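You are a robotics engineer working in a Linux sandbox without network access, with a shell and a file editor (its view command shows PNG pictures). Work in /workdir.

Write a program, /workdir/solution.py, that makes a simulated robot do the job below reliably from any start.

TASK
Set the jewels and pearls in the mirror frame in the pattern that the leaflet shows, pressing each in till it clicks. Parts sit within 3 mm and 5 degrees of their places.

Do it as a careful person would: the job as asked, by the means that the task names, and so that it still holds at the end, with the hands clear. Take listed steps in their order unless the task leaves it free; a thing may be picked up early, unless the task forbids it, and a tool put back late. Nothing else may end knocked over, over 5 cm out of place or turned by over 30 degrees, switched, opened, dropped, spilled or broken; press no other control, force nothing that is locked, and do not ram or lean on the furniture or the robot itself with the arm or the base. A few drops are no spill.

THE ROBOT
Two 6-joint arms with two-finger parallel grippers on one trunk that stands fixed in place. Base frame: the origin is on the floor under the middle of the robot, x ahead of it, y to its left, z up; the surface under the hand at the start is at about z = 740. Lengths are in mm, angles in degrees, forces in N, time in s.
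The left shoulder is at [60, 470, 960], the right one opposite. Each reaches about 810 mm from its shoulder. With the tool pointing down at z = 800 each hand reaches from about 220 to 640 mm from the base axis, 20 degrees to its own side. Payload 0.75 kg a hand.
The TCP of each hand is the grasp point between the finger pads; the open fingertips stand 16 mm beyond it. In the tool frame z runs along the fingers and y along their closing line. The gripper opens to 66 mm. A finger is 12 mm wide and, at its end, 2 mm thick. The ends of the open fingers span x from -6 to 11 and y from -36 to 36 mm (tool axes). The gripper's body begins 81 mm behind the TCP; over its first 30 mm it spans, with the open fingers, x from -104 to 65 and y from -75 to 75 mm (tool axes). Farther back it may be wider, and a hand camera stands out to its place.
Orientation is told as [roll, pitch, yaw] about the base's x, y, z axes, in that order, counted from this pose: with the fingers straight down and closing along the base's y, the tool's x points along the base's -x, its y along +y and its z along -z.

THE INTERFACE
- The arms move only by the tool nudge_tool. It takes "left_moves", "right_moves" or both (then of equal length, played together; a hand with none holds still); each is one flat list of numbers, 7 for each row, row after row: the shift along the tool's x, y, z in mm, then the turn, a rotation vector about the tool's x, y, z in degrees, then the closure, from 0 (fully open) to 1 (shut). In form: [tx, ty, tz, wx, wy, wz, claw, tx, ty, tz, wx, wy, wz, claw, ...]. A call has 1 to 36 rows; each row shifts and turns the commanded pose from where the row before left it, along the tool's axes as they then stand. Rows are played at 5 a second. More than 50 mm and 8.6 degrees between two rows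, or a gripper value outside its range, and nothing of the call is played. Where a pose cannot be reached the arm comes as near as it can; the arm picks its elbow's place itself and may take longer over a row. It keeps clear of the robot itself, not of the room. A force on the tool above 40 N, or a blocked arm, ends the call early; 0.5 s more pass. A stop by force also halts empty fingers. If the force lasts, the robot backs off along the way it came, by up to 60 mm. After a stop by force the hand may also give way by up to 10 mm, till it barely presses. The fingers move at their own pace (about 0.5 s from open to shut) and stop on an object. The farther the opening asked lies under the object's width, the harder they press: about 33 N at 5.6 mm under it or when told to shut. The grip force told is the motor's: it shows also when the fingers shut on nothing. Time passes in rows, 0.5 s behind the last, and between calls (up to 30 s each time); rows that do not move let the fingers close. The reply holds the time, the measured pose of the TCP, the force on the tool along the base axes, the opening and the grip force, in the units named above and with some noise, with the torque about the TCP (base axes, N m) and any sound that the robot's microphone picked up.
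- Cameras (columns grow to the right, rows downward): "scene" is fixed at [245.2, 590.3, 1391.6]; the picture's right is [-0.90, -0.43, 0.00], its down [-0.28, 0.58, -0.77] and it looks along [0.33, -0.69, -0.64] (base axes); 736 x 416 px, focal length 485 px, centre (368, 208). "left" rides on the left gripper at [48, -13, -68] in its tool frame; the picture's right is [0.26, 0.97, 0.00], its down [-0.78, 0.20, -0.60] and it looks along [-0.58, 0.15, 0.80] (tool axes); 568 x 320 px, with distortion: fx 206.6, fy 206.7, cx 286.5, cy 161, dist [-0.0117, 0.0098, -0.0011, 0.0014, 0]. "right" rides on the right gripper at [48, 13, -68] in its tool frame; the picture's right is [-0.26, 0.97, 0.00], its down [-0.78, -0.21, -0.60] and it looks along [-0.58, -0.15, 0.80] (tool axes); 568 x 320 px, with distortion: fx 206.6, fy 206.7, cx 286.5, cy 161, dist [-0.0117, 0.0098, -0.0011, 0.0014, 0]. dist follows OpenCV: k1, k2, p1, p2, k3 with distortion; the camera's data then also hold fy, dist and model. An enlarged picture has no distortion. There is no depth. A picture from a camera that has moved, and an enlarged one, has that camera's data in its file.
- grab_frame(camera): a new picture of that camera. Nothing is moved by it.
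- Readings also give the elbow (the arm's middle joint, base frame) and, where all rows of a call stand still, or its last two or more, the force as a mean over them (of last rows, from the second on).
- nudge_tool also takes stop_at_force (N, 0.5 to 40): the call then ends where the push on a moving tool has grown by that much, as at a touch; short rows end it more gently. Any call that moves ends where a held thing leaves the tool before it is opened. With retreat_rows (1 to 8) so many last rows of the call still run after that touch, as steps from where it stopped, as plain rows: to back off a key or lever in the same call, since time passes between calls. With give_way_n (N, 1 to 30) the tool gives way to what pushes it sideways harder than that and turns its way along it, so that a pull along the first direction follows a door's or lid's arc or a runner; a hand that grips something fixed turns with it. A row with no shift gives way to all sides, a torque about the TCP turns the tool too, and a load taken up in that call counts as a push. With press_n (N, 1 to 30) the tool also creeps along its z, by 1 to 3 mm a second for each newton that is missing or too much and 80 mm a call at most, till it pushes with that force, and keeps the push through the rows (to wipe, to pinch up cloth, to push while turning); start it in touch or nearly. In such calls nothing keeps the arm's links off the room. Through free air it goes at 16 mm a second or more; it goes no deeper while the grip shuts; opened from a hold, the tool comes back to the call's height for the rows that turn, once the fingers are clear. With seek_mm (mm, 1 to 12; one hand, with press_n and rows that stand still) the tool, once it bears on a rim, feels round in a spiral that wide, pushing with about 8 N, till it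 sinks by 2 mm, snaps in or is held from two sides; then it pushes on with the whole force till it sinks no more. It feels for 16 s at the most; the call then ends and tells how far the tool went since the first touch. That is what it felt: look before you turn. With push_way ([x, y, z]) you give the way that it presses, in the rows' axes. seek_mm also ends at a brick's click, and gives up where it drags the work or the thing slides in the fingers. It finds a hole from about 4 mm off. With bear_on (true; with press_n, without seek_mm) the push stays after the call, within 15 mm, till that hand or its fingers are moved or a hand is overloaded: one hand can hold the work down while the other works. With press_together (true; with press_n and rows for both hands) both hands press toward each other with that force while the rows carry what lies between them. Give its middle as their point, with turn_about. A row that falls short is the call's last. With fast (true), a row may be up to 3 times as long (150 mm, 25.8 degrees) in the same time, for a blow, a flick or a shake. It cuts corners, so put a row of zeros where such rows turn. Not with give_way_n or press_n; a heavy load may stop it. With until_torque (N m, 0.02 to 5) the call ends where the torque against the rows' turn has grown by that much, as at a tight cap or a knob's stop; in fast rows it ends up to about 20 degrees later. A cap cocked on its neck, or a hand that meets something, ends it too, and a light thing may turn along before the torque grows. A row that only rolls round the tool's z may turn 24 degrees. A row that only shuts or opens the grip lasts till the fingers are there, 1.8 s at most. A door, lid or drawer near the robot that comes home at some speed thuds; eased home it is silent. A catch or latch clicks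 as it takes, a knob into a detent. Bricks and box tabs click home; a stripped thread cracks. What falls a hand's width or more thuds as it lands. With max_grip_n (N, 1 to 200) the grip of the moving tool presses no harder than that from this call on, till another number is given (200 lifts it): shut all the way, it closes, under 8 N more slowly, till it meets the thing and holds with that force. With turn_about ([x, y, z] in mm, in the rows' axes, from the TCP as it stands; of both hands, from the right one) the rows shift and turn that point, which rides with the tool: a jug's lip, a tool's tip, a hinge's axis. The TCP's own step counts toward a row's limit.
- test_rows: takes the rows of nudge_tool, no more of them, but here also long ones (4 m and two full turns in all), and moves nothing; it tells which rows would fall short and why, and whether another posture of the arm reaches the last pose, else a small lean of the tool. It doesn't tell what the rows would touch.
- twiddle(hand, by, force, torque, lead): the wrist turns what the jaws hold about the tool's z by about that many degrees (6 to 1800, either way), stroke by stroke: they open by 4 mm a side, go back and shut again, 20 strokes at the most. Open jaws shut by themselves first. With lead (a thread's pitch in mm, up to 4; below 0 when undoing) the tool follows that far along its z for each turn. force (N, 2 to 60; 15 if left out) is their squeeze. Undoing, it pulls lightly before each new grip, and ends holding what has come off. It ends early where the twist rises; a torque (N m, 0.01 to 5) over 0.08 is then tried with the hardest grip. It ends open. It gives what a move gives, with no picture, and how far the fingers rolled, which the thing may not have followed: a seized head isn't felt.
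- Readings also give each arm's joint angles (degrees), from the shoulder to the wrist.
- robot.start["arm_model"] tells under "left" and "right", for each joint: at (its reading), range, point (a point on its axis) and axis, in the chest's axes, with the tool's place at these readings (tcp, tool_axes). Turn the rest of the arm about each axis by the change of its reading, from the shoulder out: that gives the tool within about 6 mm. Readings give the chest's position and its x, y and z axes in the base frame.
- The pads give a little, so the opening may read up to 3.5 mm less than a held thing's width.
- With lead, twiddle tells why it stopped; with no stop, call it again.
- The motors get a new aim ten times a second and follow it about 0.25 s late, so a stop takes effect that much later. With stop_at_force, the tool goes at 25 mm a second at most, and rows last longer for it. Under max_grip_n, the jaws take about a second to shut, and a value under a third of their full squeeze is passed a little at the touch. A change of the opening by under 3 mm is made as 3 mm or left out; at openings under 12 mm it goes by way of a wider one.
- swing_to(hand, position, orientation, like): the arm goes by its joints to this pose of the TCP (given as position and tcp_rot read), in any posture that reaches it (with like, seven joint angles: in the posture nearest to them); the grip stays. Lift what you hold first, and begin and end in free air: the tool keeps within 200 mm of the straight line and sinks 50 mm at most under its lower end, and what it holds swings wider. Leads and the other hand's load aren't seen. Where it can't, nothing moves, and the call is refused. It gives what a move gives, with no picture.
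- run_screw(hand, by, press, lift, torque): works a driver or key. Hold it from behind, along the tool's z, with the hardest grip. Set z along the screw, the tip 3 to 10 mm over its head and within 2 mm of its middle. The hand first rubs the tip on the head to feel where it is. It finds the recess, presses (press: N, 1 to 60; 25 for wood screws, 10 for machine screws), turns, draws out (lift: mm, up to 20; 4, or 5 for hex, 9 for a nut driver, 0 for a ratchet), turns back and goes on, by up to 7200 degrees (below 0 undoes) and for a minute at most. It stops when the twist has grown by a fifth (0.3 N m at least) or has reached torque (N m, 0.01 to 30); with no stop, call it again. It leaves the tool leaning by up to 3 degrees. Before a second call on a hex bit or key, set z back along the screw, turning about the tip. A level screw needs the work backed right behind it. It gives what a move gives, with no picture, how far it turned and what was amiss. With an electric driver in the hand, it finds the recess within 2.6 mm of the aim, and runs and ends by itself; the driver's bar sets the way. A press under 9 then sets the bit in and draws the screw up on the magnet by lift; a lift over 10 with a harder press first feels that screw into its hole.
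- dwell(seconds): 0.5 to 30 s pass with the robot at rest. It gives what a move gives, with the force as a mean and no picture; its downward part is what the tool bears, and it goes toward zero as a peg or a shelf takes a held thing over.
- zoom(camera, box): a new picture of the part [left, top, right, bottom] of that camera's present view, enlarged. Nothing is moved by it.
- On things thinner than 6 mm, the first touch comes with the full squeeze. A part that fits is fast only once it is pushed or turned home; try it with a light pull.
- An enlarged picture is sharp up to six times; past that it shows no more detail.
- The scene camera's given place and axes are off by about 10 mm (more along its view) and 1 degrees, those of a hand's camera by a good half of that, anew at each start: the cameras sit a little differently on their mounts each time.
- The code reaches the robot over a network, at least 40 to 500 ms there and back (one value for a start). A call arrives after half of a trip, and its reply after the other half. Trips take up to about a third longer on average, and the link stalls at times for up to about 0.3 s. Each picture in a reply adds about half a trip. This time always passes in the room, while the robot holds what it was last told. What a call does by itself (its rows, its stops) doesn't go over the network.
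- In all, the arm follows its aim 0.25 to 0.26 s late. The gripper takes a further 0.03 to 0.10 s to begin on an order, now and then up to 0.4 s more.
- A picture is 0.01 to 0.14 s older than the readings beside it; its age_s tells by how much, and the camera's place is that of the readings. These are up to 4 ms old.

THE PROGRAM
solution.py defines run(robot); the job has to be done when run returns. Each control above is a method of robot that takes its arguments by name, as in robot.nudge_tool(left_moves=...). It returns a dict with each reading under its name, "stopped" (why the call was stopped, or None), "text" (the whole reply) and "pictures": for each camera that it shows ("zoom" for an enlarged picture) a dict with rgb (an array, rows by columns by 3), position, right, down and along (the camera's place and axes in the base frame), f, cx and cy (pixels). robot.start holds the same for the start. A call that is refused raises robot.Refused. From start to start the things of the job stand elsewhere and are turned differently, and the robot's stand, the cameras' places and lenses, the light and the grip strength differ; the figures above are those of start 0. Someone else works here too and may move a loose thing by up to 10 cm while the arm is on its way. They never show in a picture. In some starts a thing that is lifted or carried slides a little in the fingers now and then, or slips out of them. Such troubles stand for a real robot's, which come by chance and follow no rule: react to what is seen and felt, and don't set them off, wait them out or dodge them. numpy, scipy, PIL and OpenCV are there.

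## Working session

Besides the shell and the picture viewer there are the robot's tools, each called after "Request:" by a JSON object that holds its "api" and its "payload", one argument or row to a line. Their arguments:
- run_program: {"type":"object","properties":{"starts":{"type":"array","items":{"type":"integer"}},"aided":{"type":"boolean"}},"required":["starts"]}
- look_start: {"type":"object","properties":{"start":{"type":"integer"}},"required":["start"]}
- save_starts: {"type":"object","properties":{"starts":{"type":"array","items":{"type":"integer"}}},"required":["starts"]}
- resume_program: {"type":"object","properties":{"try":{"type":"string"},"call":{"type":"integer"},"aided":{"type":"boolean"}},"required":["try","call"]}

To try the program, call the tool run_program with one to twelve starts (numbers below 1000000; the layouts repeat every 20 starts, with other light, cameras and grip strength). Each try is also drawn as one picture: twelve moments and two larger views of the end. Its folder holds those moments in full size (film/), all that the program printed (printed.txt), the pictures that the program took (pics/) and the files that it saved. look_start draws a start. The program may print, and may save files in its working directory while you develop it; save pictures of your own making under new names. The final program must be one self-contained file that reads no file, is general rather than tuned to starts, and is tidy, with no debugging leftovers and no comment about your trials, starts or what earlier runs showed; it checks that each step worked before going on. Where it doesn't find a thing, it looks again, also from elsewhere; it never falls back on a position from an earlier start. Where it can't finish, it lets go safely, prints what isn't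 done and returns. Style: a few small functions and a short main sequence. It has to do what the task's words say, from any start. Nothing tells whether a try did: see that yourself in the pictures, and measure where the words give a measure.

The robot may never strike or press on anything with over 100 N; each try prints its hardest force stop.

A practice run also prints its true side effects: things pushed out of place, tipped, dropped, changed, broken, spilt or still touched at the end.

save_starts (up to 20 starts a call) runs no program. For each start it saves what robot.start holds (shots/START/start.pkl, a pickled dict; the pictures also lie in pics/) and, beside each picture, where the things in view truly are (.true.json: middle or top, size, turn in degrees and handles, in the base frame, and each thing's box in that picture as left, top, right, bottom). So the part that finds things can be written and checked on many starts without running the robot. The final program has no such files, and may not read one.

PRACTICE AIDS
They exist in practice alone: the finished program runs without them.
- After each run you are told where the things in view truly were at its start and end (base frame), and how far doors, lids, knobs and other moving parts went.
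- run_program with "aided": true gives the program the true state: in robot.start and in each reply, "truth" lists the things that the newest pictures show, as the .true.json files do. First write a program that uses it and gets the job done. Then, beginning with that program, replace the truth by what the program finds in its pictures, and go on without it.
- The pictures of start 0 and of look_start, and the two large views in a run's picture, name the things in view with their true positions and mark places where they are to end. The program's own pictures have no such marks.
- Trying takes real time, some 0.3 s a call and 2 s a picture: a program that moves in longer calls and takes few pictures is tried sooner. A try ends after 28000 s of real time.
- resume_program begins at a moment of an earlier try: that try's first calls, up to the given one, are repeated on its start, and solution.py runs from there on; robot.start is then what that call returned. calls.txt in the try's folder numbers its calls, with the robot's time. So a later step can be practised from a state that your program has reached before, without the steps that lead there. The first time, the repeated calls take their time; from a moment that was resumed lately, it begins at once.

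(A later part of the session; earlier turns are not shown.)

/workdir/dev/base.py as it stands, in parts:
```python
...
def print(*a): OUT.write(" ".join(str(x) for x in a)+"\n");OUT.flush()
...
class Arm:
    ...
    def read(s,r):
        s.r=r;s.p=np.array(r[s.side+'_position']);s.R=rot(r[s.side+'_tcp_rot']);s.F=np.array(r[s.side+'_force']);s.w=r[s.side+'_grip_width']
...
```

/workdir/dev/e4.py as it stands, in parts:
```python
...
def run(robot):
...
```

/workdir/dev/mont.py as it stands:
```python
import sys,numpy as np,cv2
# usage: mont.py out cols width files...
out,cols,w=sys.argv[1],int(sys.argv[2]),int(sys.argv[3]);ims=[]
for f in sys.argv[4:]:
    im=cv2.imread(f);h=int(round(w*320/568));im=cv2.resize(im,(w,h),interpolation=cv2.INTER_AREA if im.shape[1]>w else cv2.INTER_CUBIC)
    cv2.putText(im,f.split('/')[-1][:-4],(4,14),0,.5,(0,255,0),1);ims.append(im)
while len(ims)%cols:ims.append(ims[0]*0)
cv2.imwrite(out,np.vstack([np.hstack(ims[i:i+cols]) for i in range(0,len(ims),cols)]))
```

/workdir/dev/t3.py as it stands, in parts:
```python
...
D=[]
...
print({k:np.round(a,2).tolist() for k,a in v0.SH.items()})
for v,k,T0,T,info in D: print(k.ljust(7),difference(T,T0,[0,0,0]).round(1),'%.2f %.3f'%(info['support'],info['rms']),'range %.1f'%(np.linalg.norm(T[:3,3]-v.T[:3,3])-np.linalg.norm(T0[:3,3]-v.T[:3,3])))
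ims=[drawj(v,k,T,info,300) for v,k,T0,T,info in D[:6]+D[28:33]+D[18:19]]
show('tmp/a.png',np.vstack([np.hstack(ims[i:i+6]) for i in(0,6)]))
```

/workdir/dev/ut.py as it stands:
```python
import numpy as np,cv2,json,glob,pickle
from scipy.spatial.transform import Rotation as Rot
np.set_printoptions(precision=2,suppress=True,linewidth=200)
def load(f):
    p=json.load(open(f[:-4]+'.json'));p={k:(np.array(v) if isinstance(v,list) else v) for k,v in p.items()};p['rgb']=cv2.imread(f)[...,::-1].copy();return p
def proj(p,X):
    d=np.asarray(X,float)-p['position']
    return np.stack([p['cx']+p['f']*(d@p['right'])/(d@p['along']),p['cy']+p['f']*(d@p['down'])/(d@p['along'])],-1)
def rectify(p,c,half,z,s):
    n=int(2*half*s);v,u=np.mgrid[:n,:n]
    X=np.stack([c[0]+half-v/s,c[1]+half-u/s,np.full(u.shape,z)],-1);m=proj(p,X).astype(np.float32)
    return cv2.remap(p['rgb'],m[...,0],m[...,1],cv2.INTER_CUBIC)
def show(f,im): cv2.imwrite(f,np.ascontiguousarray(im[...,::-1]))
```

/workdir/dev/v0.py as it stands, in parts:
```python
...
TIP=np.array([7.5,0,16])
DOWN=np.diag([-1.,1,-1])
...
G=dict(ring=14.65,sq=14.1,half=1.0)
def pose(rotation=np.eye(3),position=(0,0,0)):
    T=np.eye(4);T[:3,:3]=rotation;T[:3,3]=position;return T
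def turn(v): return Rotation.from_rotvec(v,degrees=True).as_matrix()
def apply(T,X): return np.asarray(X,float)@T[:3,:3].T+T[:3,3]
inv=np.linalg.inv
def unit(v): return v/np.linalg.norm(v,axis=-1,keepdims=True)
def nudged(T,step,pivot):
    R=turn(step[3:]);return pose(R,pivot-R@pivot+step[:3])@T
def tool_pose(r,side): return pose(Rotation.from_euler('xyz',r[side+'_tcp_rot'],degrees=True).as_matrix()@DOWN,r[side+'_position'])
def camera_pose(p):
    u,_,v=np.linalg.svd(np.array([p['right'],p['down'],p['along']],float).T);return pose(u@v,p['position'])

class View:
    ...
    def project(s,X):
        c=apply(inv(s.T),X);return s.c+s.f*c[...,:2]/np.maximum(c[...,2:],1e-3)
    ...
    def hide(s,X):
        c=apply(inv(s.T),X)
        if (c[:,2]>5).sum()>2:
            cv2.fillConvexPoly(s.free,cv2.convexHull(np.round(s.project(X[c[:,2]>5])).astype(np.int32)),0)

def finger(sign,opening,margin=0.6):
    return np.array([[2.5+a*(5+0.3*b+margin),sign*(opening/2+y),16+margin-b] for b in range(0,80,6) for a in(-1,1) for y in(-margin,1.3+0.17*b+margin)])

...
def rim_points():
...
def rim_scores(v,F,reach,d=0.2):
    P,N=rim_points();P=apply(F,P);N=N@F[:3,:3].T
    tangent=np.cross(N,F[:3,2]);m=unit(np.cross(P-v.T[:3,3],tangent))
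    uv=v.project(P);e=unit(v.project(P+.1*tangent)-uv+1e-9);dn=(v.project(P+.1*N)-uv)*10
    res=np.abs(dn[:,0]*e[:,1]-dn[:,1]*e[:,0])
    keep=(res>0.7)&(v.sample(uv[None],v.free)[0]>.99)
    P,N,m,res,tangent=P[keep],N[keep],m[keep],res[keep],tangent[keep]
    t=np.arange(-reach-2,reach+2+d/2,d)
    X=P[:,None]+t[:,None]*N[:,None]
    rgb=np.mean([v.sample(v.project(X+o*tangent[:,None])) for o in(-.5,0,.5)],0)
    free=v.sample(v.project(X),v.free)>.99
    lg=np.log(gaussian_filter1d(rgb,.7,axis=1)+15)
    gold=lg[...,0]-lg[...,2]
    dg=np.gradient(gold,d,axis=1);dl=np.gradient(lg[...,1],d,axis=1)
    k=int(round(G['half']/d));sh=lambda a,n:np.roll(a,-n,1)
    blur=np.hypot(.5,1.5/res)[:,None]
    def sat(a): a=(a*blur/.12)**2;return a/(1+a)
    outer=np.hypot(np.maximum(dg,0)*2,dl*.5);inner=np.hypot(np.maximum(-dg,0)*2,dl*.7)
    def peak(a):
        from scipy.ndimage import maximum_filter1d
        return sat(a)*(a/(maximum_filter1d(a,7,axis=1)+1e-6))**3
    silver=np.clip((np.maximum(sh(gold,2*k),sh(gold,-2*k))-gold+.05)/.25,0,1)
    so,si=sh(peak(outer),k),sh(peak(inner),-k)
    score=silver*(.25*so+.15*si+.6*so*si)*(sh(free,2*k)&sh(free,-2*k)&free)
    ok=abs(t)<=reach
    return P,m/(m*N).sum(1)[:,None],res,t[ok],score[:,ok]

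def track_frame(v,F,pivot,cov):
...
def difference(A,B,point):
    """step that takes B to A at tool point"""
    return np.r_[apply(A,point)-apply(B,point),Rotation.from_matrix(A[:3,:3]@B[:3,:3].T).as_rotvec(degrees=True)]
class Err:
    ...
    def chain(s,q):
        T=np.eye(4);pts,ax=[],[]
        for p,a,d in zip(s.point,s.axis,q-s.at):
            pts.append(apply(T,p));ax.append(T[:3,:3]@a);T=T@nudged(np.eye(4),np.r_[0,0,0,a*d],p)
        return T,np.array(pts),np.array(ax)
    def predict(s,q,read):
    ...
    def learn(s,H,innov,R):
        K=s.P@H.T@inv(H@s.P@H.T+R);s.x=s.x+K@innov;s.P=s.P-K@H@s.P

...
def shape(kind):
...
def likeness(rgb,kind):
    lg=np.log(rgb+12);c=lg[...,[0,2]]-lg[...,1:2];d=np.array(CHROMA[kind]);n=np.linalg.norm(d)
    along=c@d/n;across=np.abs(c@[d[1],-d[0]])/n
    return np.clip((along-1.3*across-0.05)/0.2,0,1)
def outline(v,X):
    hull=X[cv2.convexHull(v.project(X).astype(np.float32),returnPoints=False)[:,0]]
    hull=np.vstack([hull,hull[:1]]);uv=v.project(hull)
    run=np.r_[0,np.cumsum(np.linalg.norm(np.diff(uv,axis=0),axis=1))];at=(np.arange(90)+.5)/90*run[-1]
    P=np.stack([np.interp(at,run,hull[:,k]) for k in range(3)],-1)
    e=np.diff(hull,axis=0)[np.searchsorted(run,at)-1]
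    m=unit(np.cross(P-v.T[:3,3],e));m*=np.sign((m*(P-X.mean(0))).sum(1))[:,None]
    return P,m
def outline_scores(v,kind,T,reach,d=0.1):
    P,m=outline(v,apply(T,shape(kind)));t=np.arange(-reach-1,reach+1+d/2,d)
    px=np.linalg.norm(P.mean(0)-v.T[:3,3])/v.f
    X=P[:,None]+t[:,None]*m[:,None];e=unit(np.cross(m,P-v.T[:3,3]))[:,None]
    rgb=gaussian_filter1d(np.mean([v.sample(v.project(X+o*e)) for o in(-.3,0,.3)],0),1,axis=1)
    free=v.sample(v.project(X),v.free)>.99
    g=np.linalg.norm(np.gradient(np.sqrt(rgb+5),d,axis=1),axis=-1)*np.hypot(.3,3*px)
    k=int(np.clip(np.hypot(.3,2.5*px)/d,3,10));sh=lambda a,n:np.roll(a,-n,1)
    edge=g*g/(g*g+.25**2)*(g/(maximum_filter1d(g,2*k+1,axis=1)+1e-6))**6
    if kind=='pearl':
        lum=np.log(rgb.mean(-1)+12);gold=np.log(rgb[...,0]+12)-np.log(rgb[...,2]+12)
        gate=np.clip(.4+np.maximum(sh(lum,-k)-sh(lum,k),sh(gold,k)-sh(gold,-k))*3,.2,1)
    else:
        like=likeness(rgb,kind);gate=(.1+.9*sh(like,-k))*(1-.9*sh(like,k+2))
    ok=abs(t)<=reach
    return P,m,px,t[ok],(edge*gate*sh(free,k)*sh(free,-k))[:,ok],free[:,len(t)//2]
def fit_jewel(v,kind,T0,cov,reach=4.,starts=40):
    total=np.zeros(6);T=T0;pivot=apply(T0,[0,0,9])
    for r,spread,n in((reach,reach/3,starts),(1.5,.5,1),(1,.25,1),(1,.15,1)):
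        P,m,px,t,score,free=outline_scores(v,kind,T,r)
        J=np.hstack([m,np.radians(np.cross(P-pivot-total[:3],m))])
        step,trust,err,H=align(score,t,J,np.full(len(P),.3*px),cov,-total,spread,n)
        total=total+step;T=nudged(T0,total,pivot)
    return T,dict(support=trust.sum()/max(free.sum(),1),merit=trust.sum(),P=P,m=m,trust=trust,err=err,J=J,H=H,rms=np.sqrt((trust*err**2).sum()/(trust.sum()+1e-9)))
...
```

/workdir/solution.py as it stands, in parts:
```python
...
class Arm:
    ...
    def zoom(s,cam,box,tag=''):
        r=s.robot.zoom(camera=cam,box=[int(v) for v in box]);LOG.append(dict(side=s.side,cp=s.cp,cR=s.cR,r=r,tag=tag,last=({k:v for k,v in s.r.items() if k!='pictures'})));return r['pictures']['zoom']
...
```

View /workdir/tmp/a.png

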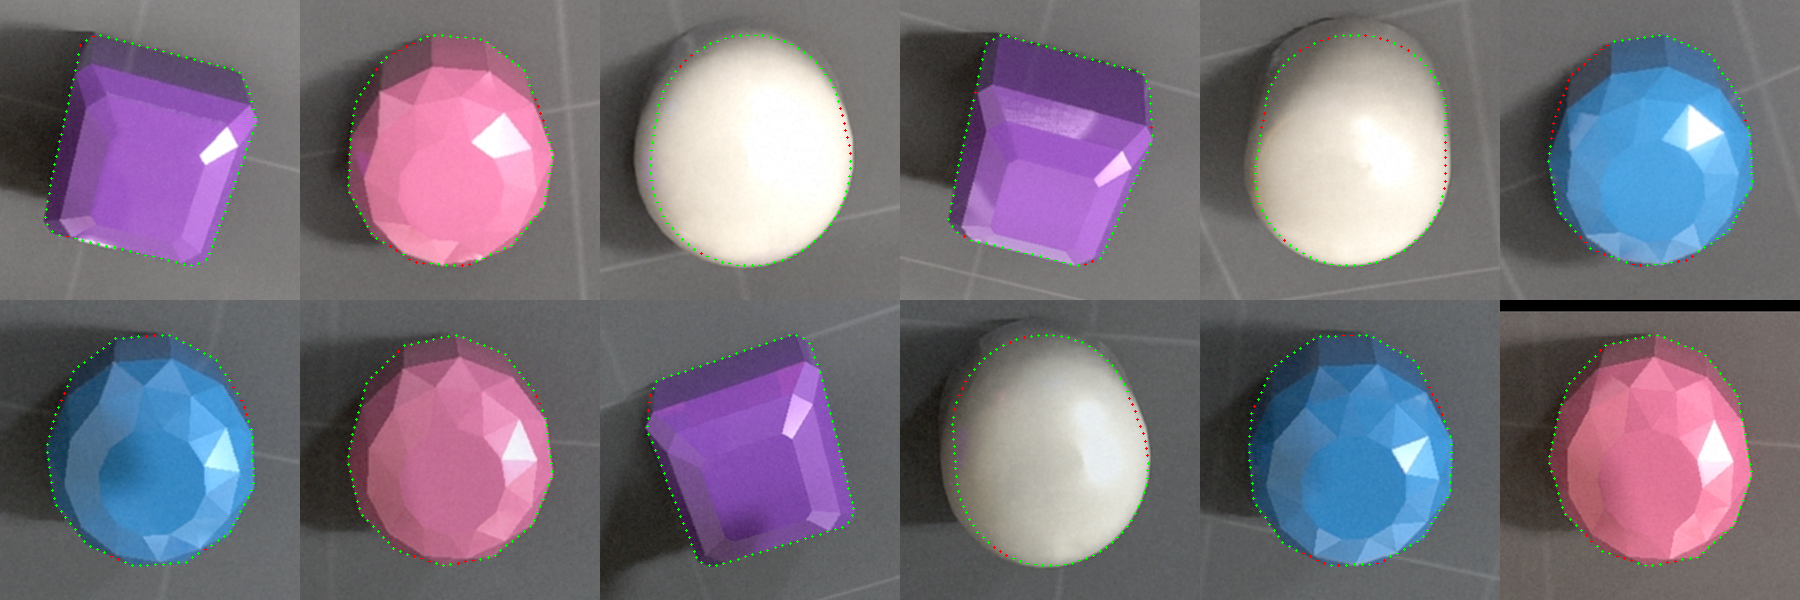

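```bash
cd /workdir; python3 - <<'E'
s=open('dev/v0.py').read()
a=s.index("    g=np.linalg.norm(np.gradient(np.sqrt");b=s.index("    ok=abs(t)<=reach\n    return P,m,px")
s=s[:a]+'''    k=int(np.clip(np.hypot(.25,2.5*px)/d,3,10));sh=lambda a,n:np.roll(a,-n,1)
    slope=np.gradient(np.log(rgb+15),d,axis=1)*k*d
    g=np.linalg.norm(slope-np.median([sh(slope,-k),sh(slope,k),0*slope],axis=0),axis=-1)
    edge=g*g/(g*g+.06**2)*(g/(maximum_filter1d(g,2*k+1,axis=1)+1e-6))**6
    if kind=='pearl':
        lum=np.log(rgb.mean(-1)+12);gold=np.log(rgb[...,0]+12)-np.log(rgb[...,2]+12)
        gate=np.clip(.4+np.maximum(sh(lum,-2*k)-sh(lum,k),sh(gold,k)-sh(gold,-k))*3,.3,1)
        gate=gate*(.15+.85/(1+(np.linalg.norm(sh(slope,k+1),axis=-1)/.06)**2))
    else:
        like=likeness(rgb,kind);gate=(.1+.9*sh(like,-k))*(1-.9*sh(like,k+2))
'''+s[b:]
open('dev/v0.py','w').write(s)
s=open('dev/t3.py').read()
s=s.replace("for v,k,T0,T,info in D: print(","for k in('purple','pink','blue','pearl'):print(k,np.round([np.linalg.norm(d[3][:3,3]-d[0].T[:3,3])-np.linalg.norm(d[2][:3,3]-d[0].T[:3,3]) for d in D if d[1]==k],1),np.round([d[4]['support'] for d in D if d[1]==k],2))\nif 0: print(").replace("D[:6]+D[28:33]+D[18:19]","[d for d in D if d[1]=='pearl'][:6]")
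s=s.replace("for i in(0,6)","for i in(0,)")
open('dev/t3.py','w').write(s)
E
python3 dev/t3.py | tail -5
```

```text
{'round': [12.0, 12.1, 9.48, 16.63, 5.7, 19.0], 'square': [11.5, 12.48, 9.32, 16.19, 6.0, 19.0, 1.69], 'pearl': [12.0, 11.71, 21.0, 1.65]}
purple [-0.6 -0.6 -0.5 -2.3 -1.3 -1.8 -1.3 -0.3 -0.7] [0.69 0.67 0.67 0.65 0.68 0.71 0.65 0.67 0.7 ]
pink [-1.6 -1.9 -2.7 -3.2 -3.1 -1.3] [0.59 0.64 0.6  0.67 0.63 0.67]
blue [-1.5 -1.9 -1.3 -2.2 -3.2 -2.8 -2.9 -1.6 -1.8] [0.53 0.62 0.57 0.56 0.6  0.58 0.57 0.66 0.58]
pearl [ 5.4  0.6 -0.5  4.5 -1.4 -1.3  4.3 -0.4 -0.6] [0.36 0.5  0.51 0.38 0.53 0.53 0.37 0.53 0.52]
```

View /workdir/tmp/a.png

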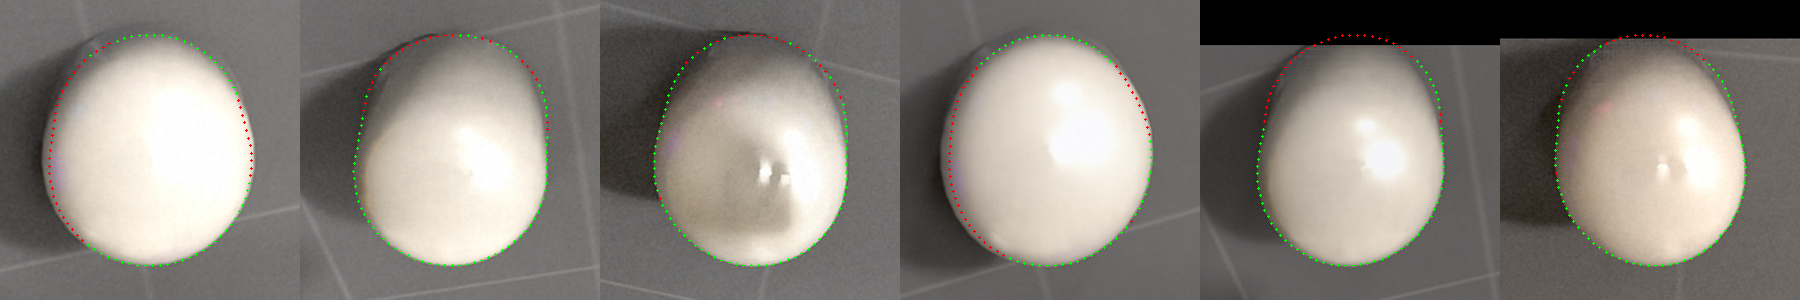

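```bash
cd /workdir; cat > dev/t4.py <<'E'
import sys;sys.path.insert(0,'dev')
from t1 import *
for run in('004_start0','007_start0','007_start3','007_start8'):
    st=pickle.load(open(f'shots/{int(run.split("start")[1])%20}/start.pkl','rb'))
    EM={s:Err(st['arm_model'][s],np.array(st['chest position'])) for s in('left','right')}
    A={'left':[],'right':[]};last={}
    for e in pickle.load(open(f'runs/{run}/log.pkl','rb')):
        if 'last' in e:continue
        s=e['side'];r=e['r'];T=tool_pose(r,s);q=np.array(r[s+'_joint angles'])[EM[s].use]
        _,pts,ax=EM[s].chain(q);J=np.hstack([np.radians(np.cross(ax,T[:3,3]-pts)),ax]).T
        dq=np.linalg.solve(J,difference(pose(e['cR'],e['cp']),T,[0,0,0]))
        tau=np.cross(ax,T[:3,3]-pts)@r[s+'_force']/1000+ax@r[s+'_moment']
        mv=q-last.get(s,q);last[s]=q
        A[s].append(np.r_[dq,tau,mv])
        if run[:3]=='004' and s=='right' and len(A[s])<24:print(dq,tau,mv.round(1))
    if run[:3]=='007':
      for s in A:
        a=np.array(A[s]);print(run,s,'k',np.array([np.polyfit(a[:,i],a[:,6+i],1)[0] for i in range(6)]),'off',np.array([np.polyfit(a[:,6+i],a[:,i],1)[1] for i in range(6)]))
        for sg in(1,-1):print('   ',sg,np.array([np.percentile(a[a[:,12+i]*sg>1,i],[20,50,80]) if (a[:,12+i]*sg>1).any() else [0,0,0] for i in range(6)]).round(2).tolist())
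E
python3 dev/t4.py
```

```text
[ 0.25  0.62 -0.74 -0.44 -0.16  0.09] [ 0.51  0.9   3.15  0.1   2.22 -0.02] [0. 0. 0. 0. 0. 0.]
[ 0.24  0.63 -0.75 -0.43  0.03  0.08] [ 0.07  0.16  2.08 -0.05  1.72  0.01] [ 0.   0.  -0.1  0.1 -0.2  0. ]
[ 0.25  0.52  0.56 -0.51 -0.69  0.55] [-0.21 -1.39 -1.28 -0.12 -0.42 -0.05] [  6.7   5.1   3.6   0.6 -39.1  -4.1]
[ 0.22  0.41  0.21 -0.7  -0.13  0.52] [-0.08 -2.   -2.08 -0.05 -0.74 -0.02] [ 0.   0.1  0.3  0.3 -0.6 -0.1]
[ 0.23  0.37  0.22 -0.52 -0.19  0.55] [-0.18 -0.17 -0.04  0.03  0.04  0.05] [ 0.   0.   0.  -0.3  0.   0.1]
[ 0.09  0.5  -0.36 -0.39  0.15  0.32] [-0.52 -0.13  1.76 -0.03  1.09  0.05] [0.  0.2 0.  0.  0.  0. ]
[-0.04  0.55 -0.67 -0.36  0.32  0.27] [ 0.3   0.14  2.74 -0.03  1.56 -0.05] [ 0.   0.2 -0.2  0.   0.2 -0.1]
[-0.17  0.36 -0.54 -0.24  0.38  0.06] [ 0.35  0.74  3.27 -0.04  1.78 -0.07] [ 0.   0.5 -0.6  0.   0.1  0. ]
[-0.21  0.46 -0.75 -0.2   0.49 -0.01] [-0.05  0.51  3.17 -0.05  1.76 -0.02] [-0.1  0.2 -0.3  0.   0.1 -0.2]
[-0.04  0.1  -0.1  -0.35  0.19  0.26] [ 0.33 -0.46  0.98  0.02  0.72 -0.02] [ 0.   0.  -0.1  0.1  0.   0. ]
[ 0.09 -0.19  0.45 -0.37 -0.07  0.3 ] [-0.23 -1.47 -2.02  0.02 -0.84  0.04] [0. 0. 0. 0. 0. 0.]
[ 0.19 -0.41  0.43 -0.36 -0.12  0.3 ] [-0.02 -0.85 -2.34  0.08 -1.16  0.05] [ 0.   0.   0.5 -0.1 -0.1  0.3]
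[ 0.05 -0.64  0.45 -0.24 -0.    0.08] [-0.19 -0.49 -2.21  0.11 -1.19  0.11] [ 0.3  0.   0.4 -0.3 -0.3  0.4]
[ 0.19 -0.96  0.54 -0.36 -0.18  0.3 ] [ 0.1  -0.15 -2.53 -0.09 -1.44 -0.09] [ 0.   0.   0.5  0.  -0.1  0. ]
[ 0.28 -0.74  0.07 -0.65  0.06  0.63] [-0.49  0.71  0.53 -0.09  0.09  0.01] [ 0.1  0.   0.1  0.  -0.1  0.1]
[ 0.21 -0.47 -0.25 -0.59  0.02  0.34] [-0.11  1.36  2.42  0.07  1.09  0.07] [ 0.2  0.  -0.2 -0.1  0.3  0.4]
[ 0.16 -0.21 -0.56 -0.55  0.17  0.26] [-0.69  1.77  2.67 -0.04  1.16  0.07] [ 0.3  0.  -0.2 -0.3  0.   0.5]
[ 0.22  0.   -0.5  -0.59  0.2   0.35] [-0.5   1.04  2.57 -0.02  1.26  0.05] [ 0.1  0.  -0.4 -0.1  0.3  0.3]
[ 0.02 -0.23  0.13 -0.5  -0.11  0.18] [-0.36 -0.14  0.06 -0.13  0.13 -0.06] [ 0.   0.  -0.2  0.   0.  -0.1]
[-0.06 -0.45  0.54 -0.42 -0.29  0.22] [ 0.52 -0.45 -2.27 -0.01 -1.19 -0.08] [ 0.   0.   0.   0.1  0.  -0.3]
[-0.23 -0.69  0.59 -0.26 -0.3  -0.07] [ 0.69 -0.55 -2.75  0.05 -1.46 -0.06] [-0.1  0.   0.4  0.  -0.2 -0.1]
[-0.2  -0.87  0.62 -0.19 -0.34 -0.19] [ 0.45 -0.04 -2.58  0.01 -1.45 -0.06] [-0.2  0.   0.3  0.2 -0.1 -0.3]
[-0.18 -1.12  0.67 -0.3  -0.35  0.01] [ 0.62  0.92 -2.13  0.04 -1.39 -0.04] [-0.2 -0.1  0.5  0.3 -0.3 -0.4]
007_start0 left k [-0.42 -1.23 -1.52 -0.09 -0.95  0.05] off [-0.04 -0.52  0.34 -0.21 -0.26  0.21]
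    1 [[-0.08, -0.02, 0.13], [-0.11, 0.13, 0.32], [0.2, 0.54, 0.71], [0.12, 0.17, 0.29], [-0.26, 0.0, 0.46], [0.16, 0.56, 0.67]]
    -1 [[-0.19, -0.15, -0.01], [-1.6, -1.41, -0.8], [-0.2, 0.19, 0.56], [-0.65, -0.32, -0.19], [-0.87, -0.6, -0.26], [-0.22, -0.08, -0.05]]
007_start0 right k [-0.02 -0.77 -2.46 -0.18  0.84  0.03] off [-0.01 -0.58  0.39 -0.48 -0.23  0.13]
    1 [[-0.09, -0.03, 0.11], [0.12, 0.25, 0.44], [0.06, 0.35, 0.71], [-0.54, -0.5, -0.23], [-0.29, 0.16, 0.35], [0.2, 0.33, 0.49]]
    -1 [[-0.15, 0.03, 0.15], [-1.61, -1.31, -0.43], [-0.38, -0.13, 0.82], [-0.92, -0.86, -0.8], [-0.77, -0.42, -0.21], [-0.32, -0.19, 0.02]]
007_start3 left k [-0.55 -1.08 -0.73 -0.19 -1.02 -0.02] off [-0.02 -0.36  0.32 -0.13 -0.28  0.2 ]
    1 [[-0.21, 0.06, 0.15], [-0.09, 0.16, 0.39], [0.11, 0.18, 0.47], [0.02, 0.21, 0.37], [-0.36, -0.18, 0.22], [0.34, 0.41, 0.62]]
    -1 [[-0.16, -0.02, 0.04], [-1.53, -1.05, -0.33], [-0.27, 0.49, 0.73], [-0.3, -0.12, -0.06], [-0.67, -0.53, -0.23], [-0.0, 0.07, 0.13]]
007_start3 right k [-0.57 -1.   -1.87  0.08 -0.25 -0.02] off [-0.05 -0.45  0.18 -0.35 -0.24  0.1 ]
    1 [[-0.19, -0.11, 0.0], [0.17, 0.32, 0.46], [-0.24, 0.41, 0.69], [-0.41, -0.34, -0.08], [-0.28, -0.08, 0.35], [0.41, 0.55, 0.73]]
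    -1 [[-0.29, 0.02, 0.08], [-1.57, -1.31, -0.48], [-0.58, -0.35, 0.36], [-0.85, -0.85, -0.84], [-0.65, -0.37, -0.06], [-0.35, -0.21, 0.04]]
007_start8 left k [-0.03 -1.34 -0.46 -0.22 -1.17  0.02] off [-0.07 -0.53  0.45 -0.03 -0.29 -0.06]
    1 [[-0.41, -0.14, 0.02], [-0.18, 0.01, 0.24], [0.49, 0.69, 0.84], [0.11, 0.28, 0.57], [-0.29, -0.03, 0.22], [0.06, 0.15, 0.23]]
    -1 [[-0.18, -0.13, 0.03], [-1.38, -1.19, -0.72], [-0.16, 0.5, 0.65], [-0.38, -0.26, 0.03], [-0.76, -0.51, -0.28], [-0.49, -0.24, -0.23]]
007_start8 right k [-0.21 -1.05 -1.16 -0.08 -0.23  0.06] off [-0.07 -0.56 -0.03 -0.58  0.05  0.09]
    1 [[-0.16, 0.05, 0.14], [0.01, 0.19, 0.35], [0.2, 0.24, 0.31], [-0.56, -0.31, -0.27], [-0.1, 0.41, 0.56], [-0.04, 0.27, 0.52]]
    -1 [[-0.12, 0.04, 0.2], [-1.45, -1.31, -0.73], [-0.78, -0.42, 0.67], [-1.18, -1.16, -1.14], [-0.48, -0.05, 0.15], [-0.31, -0.28, 0.23]]
```

```bash
cd /workdir; sed -i "s/^SH=dict(round=.*/SH=dict(round=[12.1,12.1,9.5,16.6,5.7,19],square=[11.5,12.5,9.3,16.2,6,19,1.7],pearl=[12,11.7,21,1.65])/" dev/v0.py
cat > dev/c0.py <<'E'
import pickle,time
np.set_printoptions(precision=1,suppress=True,linewidth=200)
LOG=[];OUT=open("out.txt","w")
def log(*a): OUT.write(" ".join(('%.2f'%x if isinstance(x,float) else str(x)) for x in a)+"\n");OUT.flush()
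def save(): pickle.dump(LOG,open('log.pkl','wb'))
def ori(az,tilt): return Rotation.from_euler('xyz',[0,-tilt,az],degrees=True).as_matrix()@DOWN
def at_tip(R,tip): return pose(R,np.asarray(tip,float)-R@TIP)
def lifted(T,dz): return pose(T[:3,:3],T[:3,3]+[0,0,dz])
NP=[0]
def dump(im): NP[0]+=1;cv2.imwrite('d%03d.png'%NP[0],np.ascontiguousarray(im[...,::-1]));return 'd%03d'%NP[0]
def drawf(v,F,jew=()):
    im=(v.raw*(0.75+0.25*v.free[...,None])).astype(np.uint8)
    P,N=rim_points();pts=[(u,(255,0,0)) for o in(-1,1) for u in v.project(apply(F,P+o*N*G['half']))] if F is not None else []
    for k,T in jew: pts+=[(u,(0,255,0)) for u in v.project(outline(v,apply(T,shape(k)))[0])]
    for u,c in pts:
        u=np.round(u).astype(int)
        if 0<=u[0]<im.shape[1] and 0<=u[1]<im.shape[0]: im[u[1],u[0]]=c
    return im
class Arm:
    def __init__(s,robot,side):
        s.robot=robot;s.side=side;s.claw=0.;s.take(robot.start);s.cmd=s.read.copy()
        s.e=Err(robot.start['arm_model'][side],np.array(robot.start['chest position']));s.shoulder=s.e.point[1]
        s.cam=robot.start['pictures'][side];s.mount=inv(s.read)@camera_pose(s.cam);s.nominal=s.mount.copy()
    def take(s,r):
        s.r=r;s.read=tool_pose(r,s.side);s.q=r[s.side+'_joint angles'];s.F=np.array(r[s.side+'_force']);s.w=r[s.side+'_grip_width']
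    def true(s): return s.e.predict(s.q,s.read)[0]
    def rows(s,goal,step):
        d=difference(goal,s.cmd,[0,0,0]);n=int(max(1,np.ceil(np.linalg.norm(d[:3])/step),np.ceil(np.linalg.norm(d[3:])/7)));out=[]
        for k in range(n):
            R=s.cmd[:3,:3];out+=[*(R.T@d[:3]/n),*(R.T@d[3:]/n),s.claw];s.cmd=nudged(s.cmd,d/n,s.cmd[:3,3])
        return out
    def play(s,path,hold=0,tag='',**kw):
        rows=[x for g,st in path for x in s.rows(g,st)]+[0,0,0,0,0,0,s.claw]*hold
        r=s.robot.nudge_tool(**{s.side+'_moves':[float(x) for x in rows]},**kw);s.take(r)
        extra=[l for l in r['text'].split('\n') if not l.startswith(('left_','right_','time','chest','left joints','right joints'))]
        LOG.append(dict(side=s.side,cmd=s.cmd,r=r,tag=tag))
        log(tag,s.side[0],'t',r['time'],'tip',apply(s.true(),TIP),'lag',difference(s.read,s.cmd,TIP),'F',s.F,'w',s.w,r[s.side+'_gripper_force'],*extra)
        return r
    def goal(s,T,seen=None):
        return nudged(s.cmd,difference(T,s.true() if seen is None else seen,TIP),apply(s.cmd,TIP))
    def go(s,T,step=35,tag='go',hold=0): return s.play([(s.goal(T),step)],tag=tag,hold=hold)
    def settle(s,T,seen=None,tag='settle'):
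        g=s.goal(T,seen);out=unit((g[:3,3]-s.shoulder)*[1,1,0]);side=np.cross([0,0,1],out)
        a=nudged(g,np.r_[-5*out+4*side+[0,0,22],g[:3,:3]@[1,0,1]],apply(g,TIP))
        return s.play([(a,25),(lifted(g,8),8),(g,4)],hold=1,tag=tag)
    def grip(s,w,tag='grip',**kw):
        s.claw=float(np.clip(1-w/66,0,1));return s.play([],hold=2,tag=tag,**kw)
    def look(s,X=None,r=None,tag=''):
        true=s.true();box=[0,0,568,320]
        if X is not None:
            c=apply(inv(true@s.mount),X);uv=np.array([s.cam['cx'],s.cam['cy']])+s.cam['f']*c[:2]/c[2];h=min(160,max(27,s.cam['f']*r/c[2]));hw=np.array([h*568/320,h]);uv=np.clip(uv,hw,[568,320]-hw)
            box=[int(round(a)) for a in(*(uv-hw),*(uv+hw))]
        p=s.robot.zoom(camera=s.side,box=box)['pictures']['zoom']
        v=View(p,true@s.mount);v.raw=p['rgb'];v.p=p;v.tool=true
        LOG.append(dict(side=s.side,p=p,last=s.r,tag=tag,T=v.T,tool=true,mount=s.mount))
        for sg in(-1,1):v.hide(apply(true,finger(sg,s.w)))
        return v
    def calibrate(s):
        v=s.look(apply(s.true(),[2,0,16]),30,'fing');s.mount=calibrate(v.p,s.nominal,s.w);log('mount',s.mount[:3,3])
    def see_frame(s,F0,v,learn=True,sd=None):
        true,H,play=s.e.predict(s.q,s.read);cov=(H@s.e.P@H.T+play)*2
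        if sd is not None:cov=cov+np.diag(np.square(sd))
        F,info=track_frame(v,F0,apply(true,TIP),cov);seen=F0@inv(F)@v.tool;inn=difference(seen,true,TIP)
        if learn and info['support']>.33:s.e.learn(H,inn,play+inv(info['H']+1e-3*np.eye(6)))
        log('   frame',inn,info['n'],float(info['support']),info['sd']);return F
    def stance(s,X,az=None,reach=575):
        d=np.array(X,float)-s.shoulder
        if az is None: az=np.degrees(np.arctan2(d[1],d[0]))
        for t in range(0,46):
            if np.linalg.norm(d-ori(az,t)@(TIP+[0,0,200]))<reach:break
        return az,t
def grasp_pose(J,az,tilt,h):
    R=ori(az,tilt);k=5-3.5*min(1,tilt/20);fw=np.array([np.cos(np.radians(az)),np.sin(np.radians(az)),0])
    return at_tip(R,J[:3,3]+[0,0,h]-fw*k*np.cos(np.radians(tilt)))
def see_jewel(a,kind,J,sd=(3,3,3,.7,.7,2),reach=6,v=None,yaws=(0,)):
    if v is None:v=a.look(apply(J,[0,0,9]),25,'jewel '+kind)
    J2,info=max((fit_jewel(v,kind,J@pose(turn([0,0,y])),np.diag(np.square(sd)),reach,100) for y in yaws),key=lambda x:x[1]['merit'])
    log('   jewel',J2[:3,3],difference(J2,J,[0,0,0]),float(info['support']),'in hand',apply(inv(v.tool),J2[:3,3]),dump(drawf(v,None,[(kind,J2)])));return J2,v
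def pick(a,kind,J,az,tilt,h):
    a.claw=1-46/66
    a.go(lifted(grasp_pose(J,az,tilt,h),50));a.settle(lifted(grasp_pose(J,az,tilt,h),20))
    J,v=see_jewel(a,kind,J)
    for dz in(6,0,0):
        a.settle(lifted(grasp_pose(J,az,tilt,h),dz));J,v=see_jewel(a,kind,J,sd=(2,2,2,.7,.7,2),reach=4)
        err=difference(grasp_pose(J,az,tilt,h),v.tool,TIP);log('   err',err)
        if dz==0 and np.abs(err[:3]).max()<.7:break
    a.grip(0);J,v=see_jewel(a,kind,J,sd=(2,2,2,2,2,5),reach=4,yaws=(0,10,-10) if kind in('pink','blue') else (0,))
    held=inv(v.tool)@J
    a.play([(lifted(a.cmd,45),12)],tag='lift');J,v=see_jewel(a,kind,a.true()@held,sd=(1,1,1,2,2,3),reach=3)
    return inv(v.tool)@J
def aim(a,kind,held,F0,ij,az,tilt,tol=.5,hover=2.5):
    S=apply(F0,[ij[0]*40,ij[1]*40,0]);R=ori(az,tilt)
    def target(dz): return pose(R,S+[0,0,dz]-R@held[:3,3])
    a.go(target(40));a.settle(target(14))
    for dz in(hover,hover,hover,hover,None):
        v=a.look(tag='wide');v.hide(apply(v.tool@held,shape(kind)*1.05));F=a.see_frame(F0,v)
        v2=a.look(S+[0,0,4],30,'near');J,_=see_jewel(a,kind,v2.tool@held,sd=(.7,.7,.7,1,1,2),reach=2,v=v2);held=inv(v2.tool)@J
        v2.hide(apply(J,shape(kind)*1.05));F=v2.tool@inv(v.tool)@F
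        F,info=track_frame(v2,F,S,np.diag(np.square([.7,.7,.7,.3,.3,.3])));seen=F0@inv(F)@v2.tool
        err=(seen@held)[:3,3]-S;log('   foot off',err,'axis',np.degrees((seen@held)[:2,2]),float(info['support']),dump(drawf(v2,F,[(kind,J)])))
        if dz is None or (np.linalg.norm(err[:2])<tol and err[2]<hover+1.5):break
        a.settle(target(dz),F0@inv(F)@v2.tool@inv(v2.tool)@v2.tool if 0 else seen)
    return held
E
cat > dev/e5.py <<'E'
def run(robot):
  try:
    L=Arm(robot,'left');a=Arm(robot,'right');F0=pose(position=(555,-10,763))
    L.go(at_tip(ori(-40,0),[270,330,900]))
    a.go(at_tip(ori(40,0),[265,-330,815]),hold=2);a.calibrate();a.grip(24)
    a.go(at_tip(ori(40,0),[400,-200,860]))
    for X,az in(((460,-90,850),40),((480,-70,800),45),((500,-90,800),0)):
        a.go(at_tip(ori(*a.stance(X,az)),X),hold=1);v=a.look();dump(drawf(v,a.see_frame(F0,v)))
    az,tilt=a.stance((475,-50,770));log(az,tilt)
    held=pick(a,'blue',pose(position=(485,-235,749)),a.stance((485,-235,760))[0],tilt,7.)
    held=aim(a,'blue',held,F0,(-2,-1),az,tilt)
    for k in range(14):
        r=a.play([(lifted(a.cmd,-3),3)],tag='down')
        if k in(2,5,13):
            v=a.look(apply(a.true(),TIP),30);J,_=see_jewel(a,'blue',v.tool@held,sd=(2,2,2,3,3,2),reach=3,v=v);v.hide(apply(J,shape('blue')*1.05));F=a.see_frame(F0,v,False,(3,3,3,1,1,1));log('  in frame',apply(inv(F),J[:3,3]));dump(drawf(v,F))
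        if 'click' in r['text']:break
    a.grip(34)
    a.play([(lifted(a.cmd,70),15)],tag='up');v=a.look();dump(drawf(v,a.see_frame(F0,v,False,(3,3,0,0,0,2))))
    robot.grab_frame(camera='scene')
  finally: save()
E
cat dev/v0.py dev/c0.py dev/e5.py > solution.py
```

```text
(no output)
```

Request:
{"api": "run_program", "payload": {
  "starts": [0]
}}

```text
start 0: the program ran to its end; ended at 61 s after 61 calls; force stops 1, the hardest at 40 N; side effects: none; picture: runs/008_start0/film.png
truly, at the start (base frame, mm): square purple jewel middle [485.0, 215.0, 758.0], turned -90.0 degrees; dome pearl middle [615.0, -235.0, 759.0], turned -90.0 degrees; round pink jewel middle [485.0, 275.0, 758.0], turned -90.0 degrees; dome pearl middle [615.0, 275.0, 759.0], turned -90.0 degrees; square purple jewel middle [550.0, 155.0, 758.0], turned -90.0 degrees; round blue jewel middle [550.0, -175.0, 758.0], turned -90.0 degrees; round blue jewel middle [485.0, 155.0, 758.0], turned -90.0 degrees; dome pearl middle [550.0, 275.0, 759.0], turned -90.0 degrees; dome pearl middle [550.0, 215.0, 759.0], turned -90.0 degrees; round pink jewel middle [550.0, -295.0, 758.0], turned -90.0 degrees; round pink jewel middle [485.0, -295.0, 758.0], turned -90.0 degrees; square purple jewel middle [615.0, -295.0, 758.0], turned -90.0 degrees; round blue jewel middle [550.0, -235.0, 758.0], turned -90.0 degrees; dome pearl middle [615.0, 155.0, 759.0], turned -90.0 degrees; round blue jewel middle [485.0, -235.0, 758.0], turned -90.0 degrees; square purple jewel middle [615.0, 215.0, 758.0], turned -90.0 degrees
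truly, at the end (base frame, mm): square purple jewel middle [485.0, 215.0, 758.0], turned -90.0 degrees; dome pearl middle [615.0, -235.0, 759.0], turned -90.0 degrees; round pink jewel middle [485.0, 275.0, 758.0], turned -90.0 degrees; dome pearl middle [615.0, 275.0, 759.0], turned -90.0 degrees; square purple jewel middle [550.0, 155.0, 758.0], turned -90.0 degrees; round blue jewel middle [550.0, -175.0, 758.0], turned -90.0 degrees; round blue jewel middle [485.0, 155.0, 758.0], turned -90.0 degrees; dome pearl middle [550.0, 275.0, 759.0], turned -90.0 degrees; dome pearl middle [550.0, 215.0, 759.0], turned -90.0 degrees; round pink jewel middle [550.0, -295.0, 758.0], turned -90.0 degrees; round pink jewel middle [485.0, -295.0, 758.0], turned -90.0 degrees; square purple jewel middle [615.0, -295.0, 758.0], turned -90.0 degrees; round blue jewel middle [550.0, -235.0, 758.0], turned -90.0 degrees; dome pearl middle [615.0, 155.0, 759.0], turned -90.0 degrees; round blue jewel middle [476.0, -49.0, 769.0], turned -74.0 degrees; square purple jewel middle [615.0, 215.0, 758.0], turned -90.0 degrees
```

```bash
cd /workdir; d=$(ls -d runs/* | tail -1); cat $d/out.txt; python3 dev/mont.py tmp/a.png 4 440 $d/d*.png
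```

```text
go l t 2.00 tip [271.3 329.5 900.1] lag [ 1.3 -0.5  0.1 -0.   0.4  0. ] F [ 6.4 -4.8 -0.6] w 66.00 0.00
go r t 4.90 tip [ 265.3 -326.7  815. ] lag [ 0.3  3.3 -0.   0.4  0.  -0.2] F [ 6.   4.2 -2.3] w 66.00 0.00
mount [ 45.1  10.  -63.9]
grip r t 6.50 tip [ 265.4 -327.   815. ] lag [ 0.4  3.  -0.   0.3 -0.  -0.1] F [ 3.8  2.5 -2.2] w 24.10 0.10
go r t 8.40 tip [ 399.  -204.2  862.1] lag [-0.6 -1.3  2.   0.6 -0.1 -0.3] F [-6.8 -5.6 -0.9] w 24.10 0.00
go r t 10.10 tip [459.2 -88.8 848.6] lag [-1.4 -0.1  0.7  0.3  0.1  0. ] F [-11.9 -11.   -1.9] w 24.10 0.10
   frame [ 3.4  2.  -0.1 -1.1 -2.   5.3] 133 0.47 [0.8 0.8 0.8 0.5 0.6 0.1]
go r t 11.70 tip [479.9 -68.9 800.6] lag [-1.   0.9  1.3 -0.1 -0.   0.1] F [1.  1.2 1.7] w 24.10 0.00
   frame [-3.6  3.4  0.2 -0.9 -1.   0.2] 173 0.47 [0.2 0.2 0.3 0.2 0.3 0.1]
go r t 14.30 tip [498.2 -89.6 787.6] lag [ -2.6   1.  -11.4  -0.6   1.    0.4] F [ 7.8  7.3 -3.9] w 24.10 0.00
   frame [-1.8  1.9 -1.3 -0.8 -0.9 -0.1] 243 0.44 [0.1 0.1 0.2 0.1 0.2 0.1]
45.34 7
go r t 16.30 tip [ 486.7 -239.5  809.1] lag [ 0.7 -0.3 -7.8  0.1  1.1 -0.3] F [10.4  5.2 -2.5] w 46.20 0.00
settle r t 18.10 tip [ 481.1 -232.3  788.5] lag [ 0.6  3.1  4.5  0.6 -0.1 -0.3] F [-0.2 -0.5  3. ] w 46.20 0.00
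   jewel [ 486.8 -233.8  750. ] [ 1.8  1.2  1.   0.4  0.  -0. ] 0.66 in hand [ 8.9 -4.3 54.6] d004
settle r t 20.30 tip [ 480.2 -236.9  759.8] lag [-2.7  1.8  1.4  0.3  0.3  0.1] F [-6.8 -2.8  2.3] w 46.20 0.10
   jewel [ 487.2 -234.4  749.8] [ 0.3 -0.6 -0.1  0.3  0.1 -0.1] 0.58 in hand [ 1.4 -1.3 26.7] d005
   err [ 3.7  0.6 -2.9  0.4 -0.4 -0.4]
settle r t 22.50 tip [ 484.2 -235.4  757.5] lag [-2.2  2.4  2.   0.2 -0.   0. ] F [-5.3 -2.8  3.1] w 46.20 0.00
   jewel [ 487.2 -234.4  750.4] [0.  0.  0.5 0.2 0.1 0.1] 0.61 in hand [ 5.3 -0.5 23.5] d006
   err [-0.3 -0.8 -0.1  0.   0.3  0. ]
settle r t 24.70 tip [ 483.1 -236.9  756.1] lag [-3.1  1.9  0.8  0.3  0.3 -0.1] F [-4.8 -1.9  4. ] w 46.20 0.00
   jewel [ 487.2 -234.4  750. ] [ 0.   0.  -0.3  0.2  0.1 -0.1] 0.59 in hand [ 3.4  0.2 22.6] d007
   err [ 0.8  0.7  0.9 -0.1 -0.3  0.1]
grip r t 26.30 tip [ 484.6 -235.7  756.4] lag [-1.5  2.9  1.1  0.6 -0.  -0.2] F [-4.6 -1.8  2.3] w 22.40 33.00
   jewel [ 488.5 -233.7  750.3] [ 1.2  0.7  0.3 -0.5 -0.2 -0.5] 0.59 in hand [ 3.9 -0.2 22.5] d008
lift r t 28.10 tip [ 479.2 -239.4  788.2] lag [ -7.5   0.1 -12.2  -0.2   1.5  -0.1] F [-0.6 -0.4 -6.5] w 22.40 33.00
   jewel [ 483.1 -237.5  781.9] [ 0.1  0.1 -0.2 -0.   0.2 -0.2] 0.52 in hand [ 3.8 -0.2 22.7] d009
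go r t 30.30 tip [475.1 -54.6 822.8] lag [-2.4 -2.   1.4  0.4  0.1 -0.3] F [-11.2 -10.3  -0.5] w 22.40 33.10
settle r t 32.40 tip [474.3 -49.  786. ] lag [ 0.4  2.2  4.4  0.1  0.  -0. ] F [-4.3 -2.7  3.5] w 22.40 32.90
   frame [-0.8  0.5  0.1 -0.4 -0.5 -0. ] 174 0.50 [0.1 0.1 0.3 0.2 0.2 0.1]
   jewel [477.5 -45.7 779.7] [ 0.1  0.  -0.2  0.  -0.   0.4] 0.38 in hand [ 3.7 -0.2 22.9] d010
   foot off [ 2.   4.6 16.3] axis [-0.4  0.7] 0.55 d011
settle r t 34.90 tip [471.2 -54.3 771.8] lag [-0.3  1.3  4.2 -0.1  0.1  0. ] F [-6.3 -4.9  2.9] w 22.40 33.10
   frame [-0.6  0.4  0.1 -0.  -0.1 -0.2] 106 0.46 [0.2 0.2 0.6 0.3 0.3 0.1]
   jewel [474.3 -51.2 765.6] [-0.1 -0.1  0.1 -0.1 -0.  -0.3] 0.32 in hand [ 3.8 -0.3 22.7] d012
   foot off [-1.3 -0.9  2.5] axis [ 0.7 -0.2] 0.34 d013
settle r t 37.40 tip [471.9 -52.2 769.9] lag [-0.7  2.3  2.2  0.2  0.1 -0.1] F [-4.7 -4.3  2.6] w 22.40 33.10
   frame [-0.6  0.1  0.  -0.2 -0.3 -0. ] 111 0.50 [0.2 0.1 0.5 0.2 0.2 0.1]
   jewel [474.9 -49.1 763.9] [-0.2  0.   0.1  0.3  0.   0.1] 0.46 in hand [ 3.9 -0.1 22.6] d014
   foot off [-0.7  1.   0.8] axis [ 0.1 -0.5] 0.47 d015
settle r t 39.90 tip [471.8 -54.4 771.9] lag [-1.5  1.   2.4 -0.   0.1 -0.1] F [-8.2 -6.8  3. ] w 22.40 33.30
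   frame [-0.4  0.3 -0.4 -0.  -0.1 -0.1] 110 0.47 [0.2 0.1 0.5 0.2 0.3 0.1]
   jewel [475.  -51.4 765.7] [ 0.1 -0.1 -0.   0.  -0.1 -0.1] 0.35 in hand [ 3.9 -0.2 22.6] d016
   foot off [-0.5 -1.3  2.3] axis [ 0.3 -0.3] 0.40 d017
settle r t 42.40 tip [471.9 -54.  771.1] lag [-1.7  0.2  1.5 -0.2  0.4  0.1] F [-10.5 -10.    2. ] w 22.40 33.20
   frame [-0.3  0.2  0.1 -0.1 -0.2 -0.1] 108 0.49 [0.2 0.1 0.5 0.2 0.3 0.1]
   jewel [475.1 -51.  765. ] [-0.  -0.   0.1 -0.  -0.  -0. ] 0.37 in hand [ 3.9 -0.2 22.6] d018
   foot off [-0.3 -0.9  2.1] axis [ 0.4 -0.2] 0.39 d019
down r t 43.90 tip [473.  -52.9 770. ] lag [-0.5  1.2  3.4  0.1  0.   0.1] F [-6.8 -6.1  1.9] w 22.40 33.30
down r t 44.80 tip [472.7 -52.9 767.3] lag [-0.8  1.2  3.7  0.1  0.   0.1] F [-5.7 -5.4  3.3] w 22.40 33.10
down r t 45.70 tip [472.7 -52.8 767. ] lag [-0.8  1.3  6.4  0.2  0.1  0.1] F [-8.2 -8.1  7.2] w 22.40 33.50
   jewel [475.6 -51.3 759.9] [-0.3 -1.4 -1.  -0.1 -0.2  0.1] 0.25 in hand [ 5.3 -1.  23.4] d020
   frame [-0.5  0.3 -0.2 -0.1 -0.4  0.3] 57 0.39 [0.5 0.2 1.1 0.9 0.5 0.4]
  in frame [-79.9 -41.   -3.3]
down r t 46.90 tip [472.9 -52.8 766.9] lag [-0.7  1.4  9.3  0.2  0.1  0.1] F [-10.8 -10.1  10.4] w 22.40 32.50
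down r t 47.80 tip [472.8 -52.4 766.8] lag [-0.6  1.6 12.2  0.2  0.   0.1] F [-3.2 -4.6 15.3] w 22.40 33.20
down r t 48.60 tip [473.  -52.  766.9] lag [-0.4  2.  15.3  0.2  0.   0.1] F [-8.3 -8.6 19.1] w 22.40 33.10
   jewel [476.1 -50.8 759.9] [-0.1 -1.7 -0.9 -0.8 -1.3  0. ] 0.27 in hand [ 5.3 -1.4 23.3] d022
   frame [-0.9 -0.2 -0.1 -0.1 -0.4  0.3] 55 0.42 [0.5 0.2 1.  0.9 0.5 0.4]
  in frame [-79.8 -41.   -3.2]
down r t 49.90 tip [473.3 -51.8 766.7] lag [-0.2  2.3 18.1  0.3 -0.   0.1] F [-12.6 -12.3  20.8] w 22.40 33.40
down r t 50.90 tip [473.6 -51.9 765.7] lag [ 0.1  2.2 20.   0.3 -0.1  0.1] F [-7.5 -8.4 23.8] w 22.40 33.10 heard: snap
down r t 51.80 tip [474.4 -51.3 764.7] lag [ 1.   2.7 22.   0.5 -0.4  0.1] F [-11.3 -11.4  23.3] w 22.40 32.60
down r t 53.10 tip [474.5 -50.9 764.2] lag [ 1.1  3.1 24.5  0.5 -0.4  0.1] F [-3.6 -2.   2. ] w 22.40 33.00 stops so far: 1, the hardest at 40 N stopped in row 1 (right hand): the force on the tool passed its limit at 40 N (the readings are from after the stop); the commanded pose is now the measured one
down r t 54.00 tip [474.6 -50.9 764.1] lag [ 1.1  3.2 27.5  0.6 -0.4  0.2] F [0.7 1.3 2.6] w 22.40 32.90 stops so far: 1, the hardest at 40 N
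down r t 54.90 tip [474.7 -50.9 764.2] lag [ 1.2  3.2 30.5  0.6 -0.4  0.2] F [-9.4 -8.5  6.6] w 22.40 32.80 stops so far: 1, the hardest at 40 N
down r t 55.80 tip [474.8 -50.8 763.9] lag [ 1.3  3.3 33.2  0.6 -0.4  0.2] F [-2.6 -2.2 10.6] w 22.40 33.20 stops so far: 1, the hardest at 40 N
down r t 56.70 tip [474.8 -50.6 763.8] lag [ 1.4  3.4 36.2  0.7 -0.5  0.1] F [-1.5 -2.  14.2] w 22.40 33.00 stops so far: 1, the hardest at 40 N
   jewel [476.8 -48.7 757.5] [-1.4 -1.1 -0.3  0.8  1.   0. ] 0.30 in hand [ 5.7 -0.1 22.6] d024
   frame [-1.6 -0.6 -0.2 -0.2 -0.5  0.5] 53 0.41 [0.8 0.2 1.2 0.9 0.6 0.4]
  in frame [-79.8 -39.3  -5.7]
grip r t 58.30 tip [478.6 -50.7 764.1] lag [ 5.2  3.2 36.3  1.1 -1.   0.6] F [-1.2 -2.3 10.4] w 33.70 0.00 stops so far: 1, the hardest at 40 N
up r t 60.00 tip [472.6 -55.5 806.8] lag [-1.3 -1.1  9.2 -0.2  0.6  0.1] F [ 0.5  0.6 -5.7] w 33.70 0.10 stops so far: 1, the hardest at 40 N
   frame [-0.5 -1.6 -0.2 -0.3 -0.3  0.2] 183 0.52 [0.2 0.2 0.3 0.2 0.2 0.1]
```

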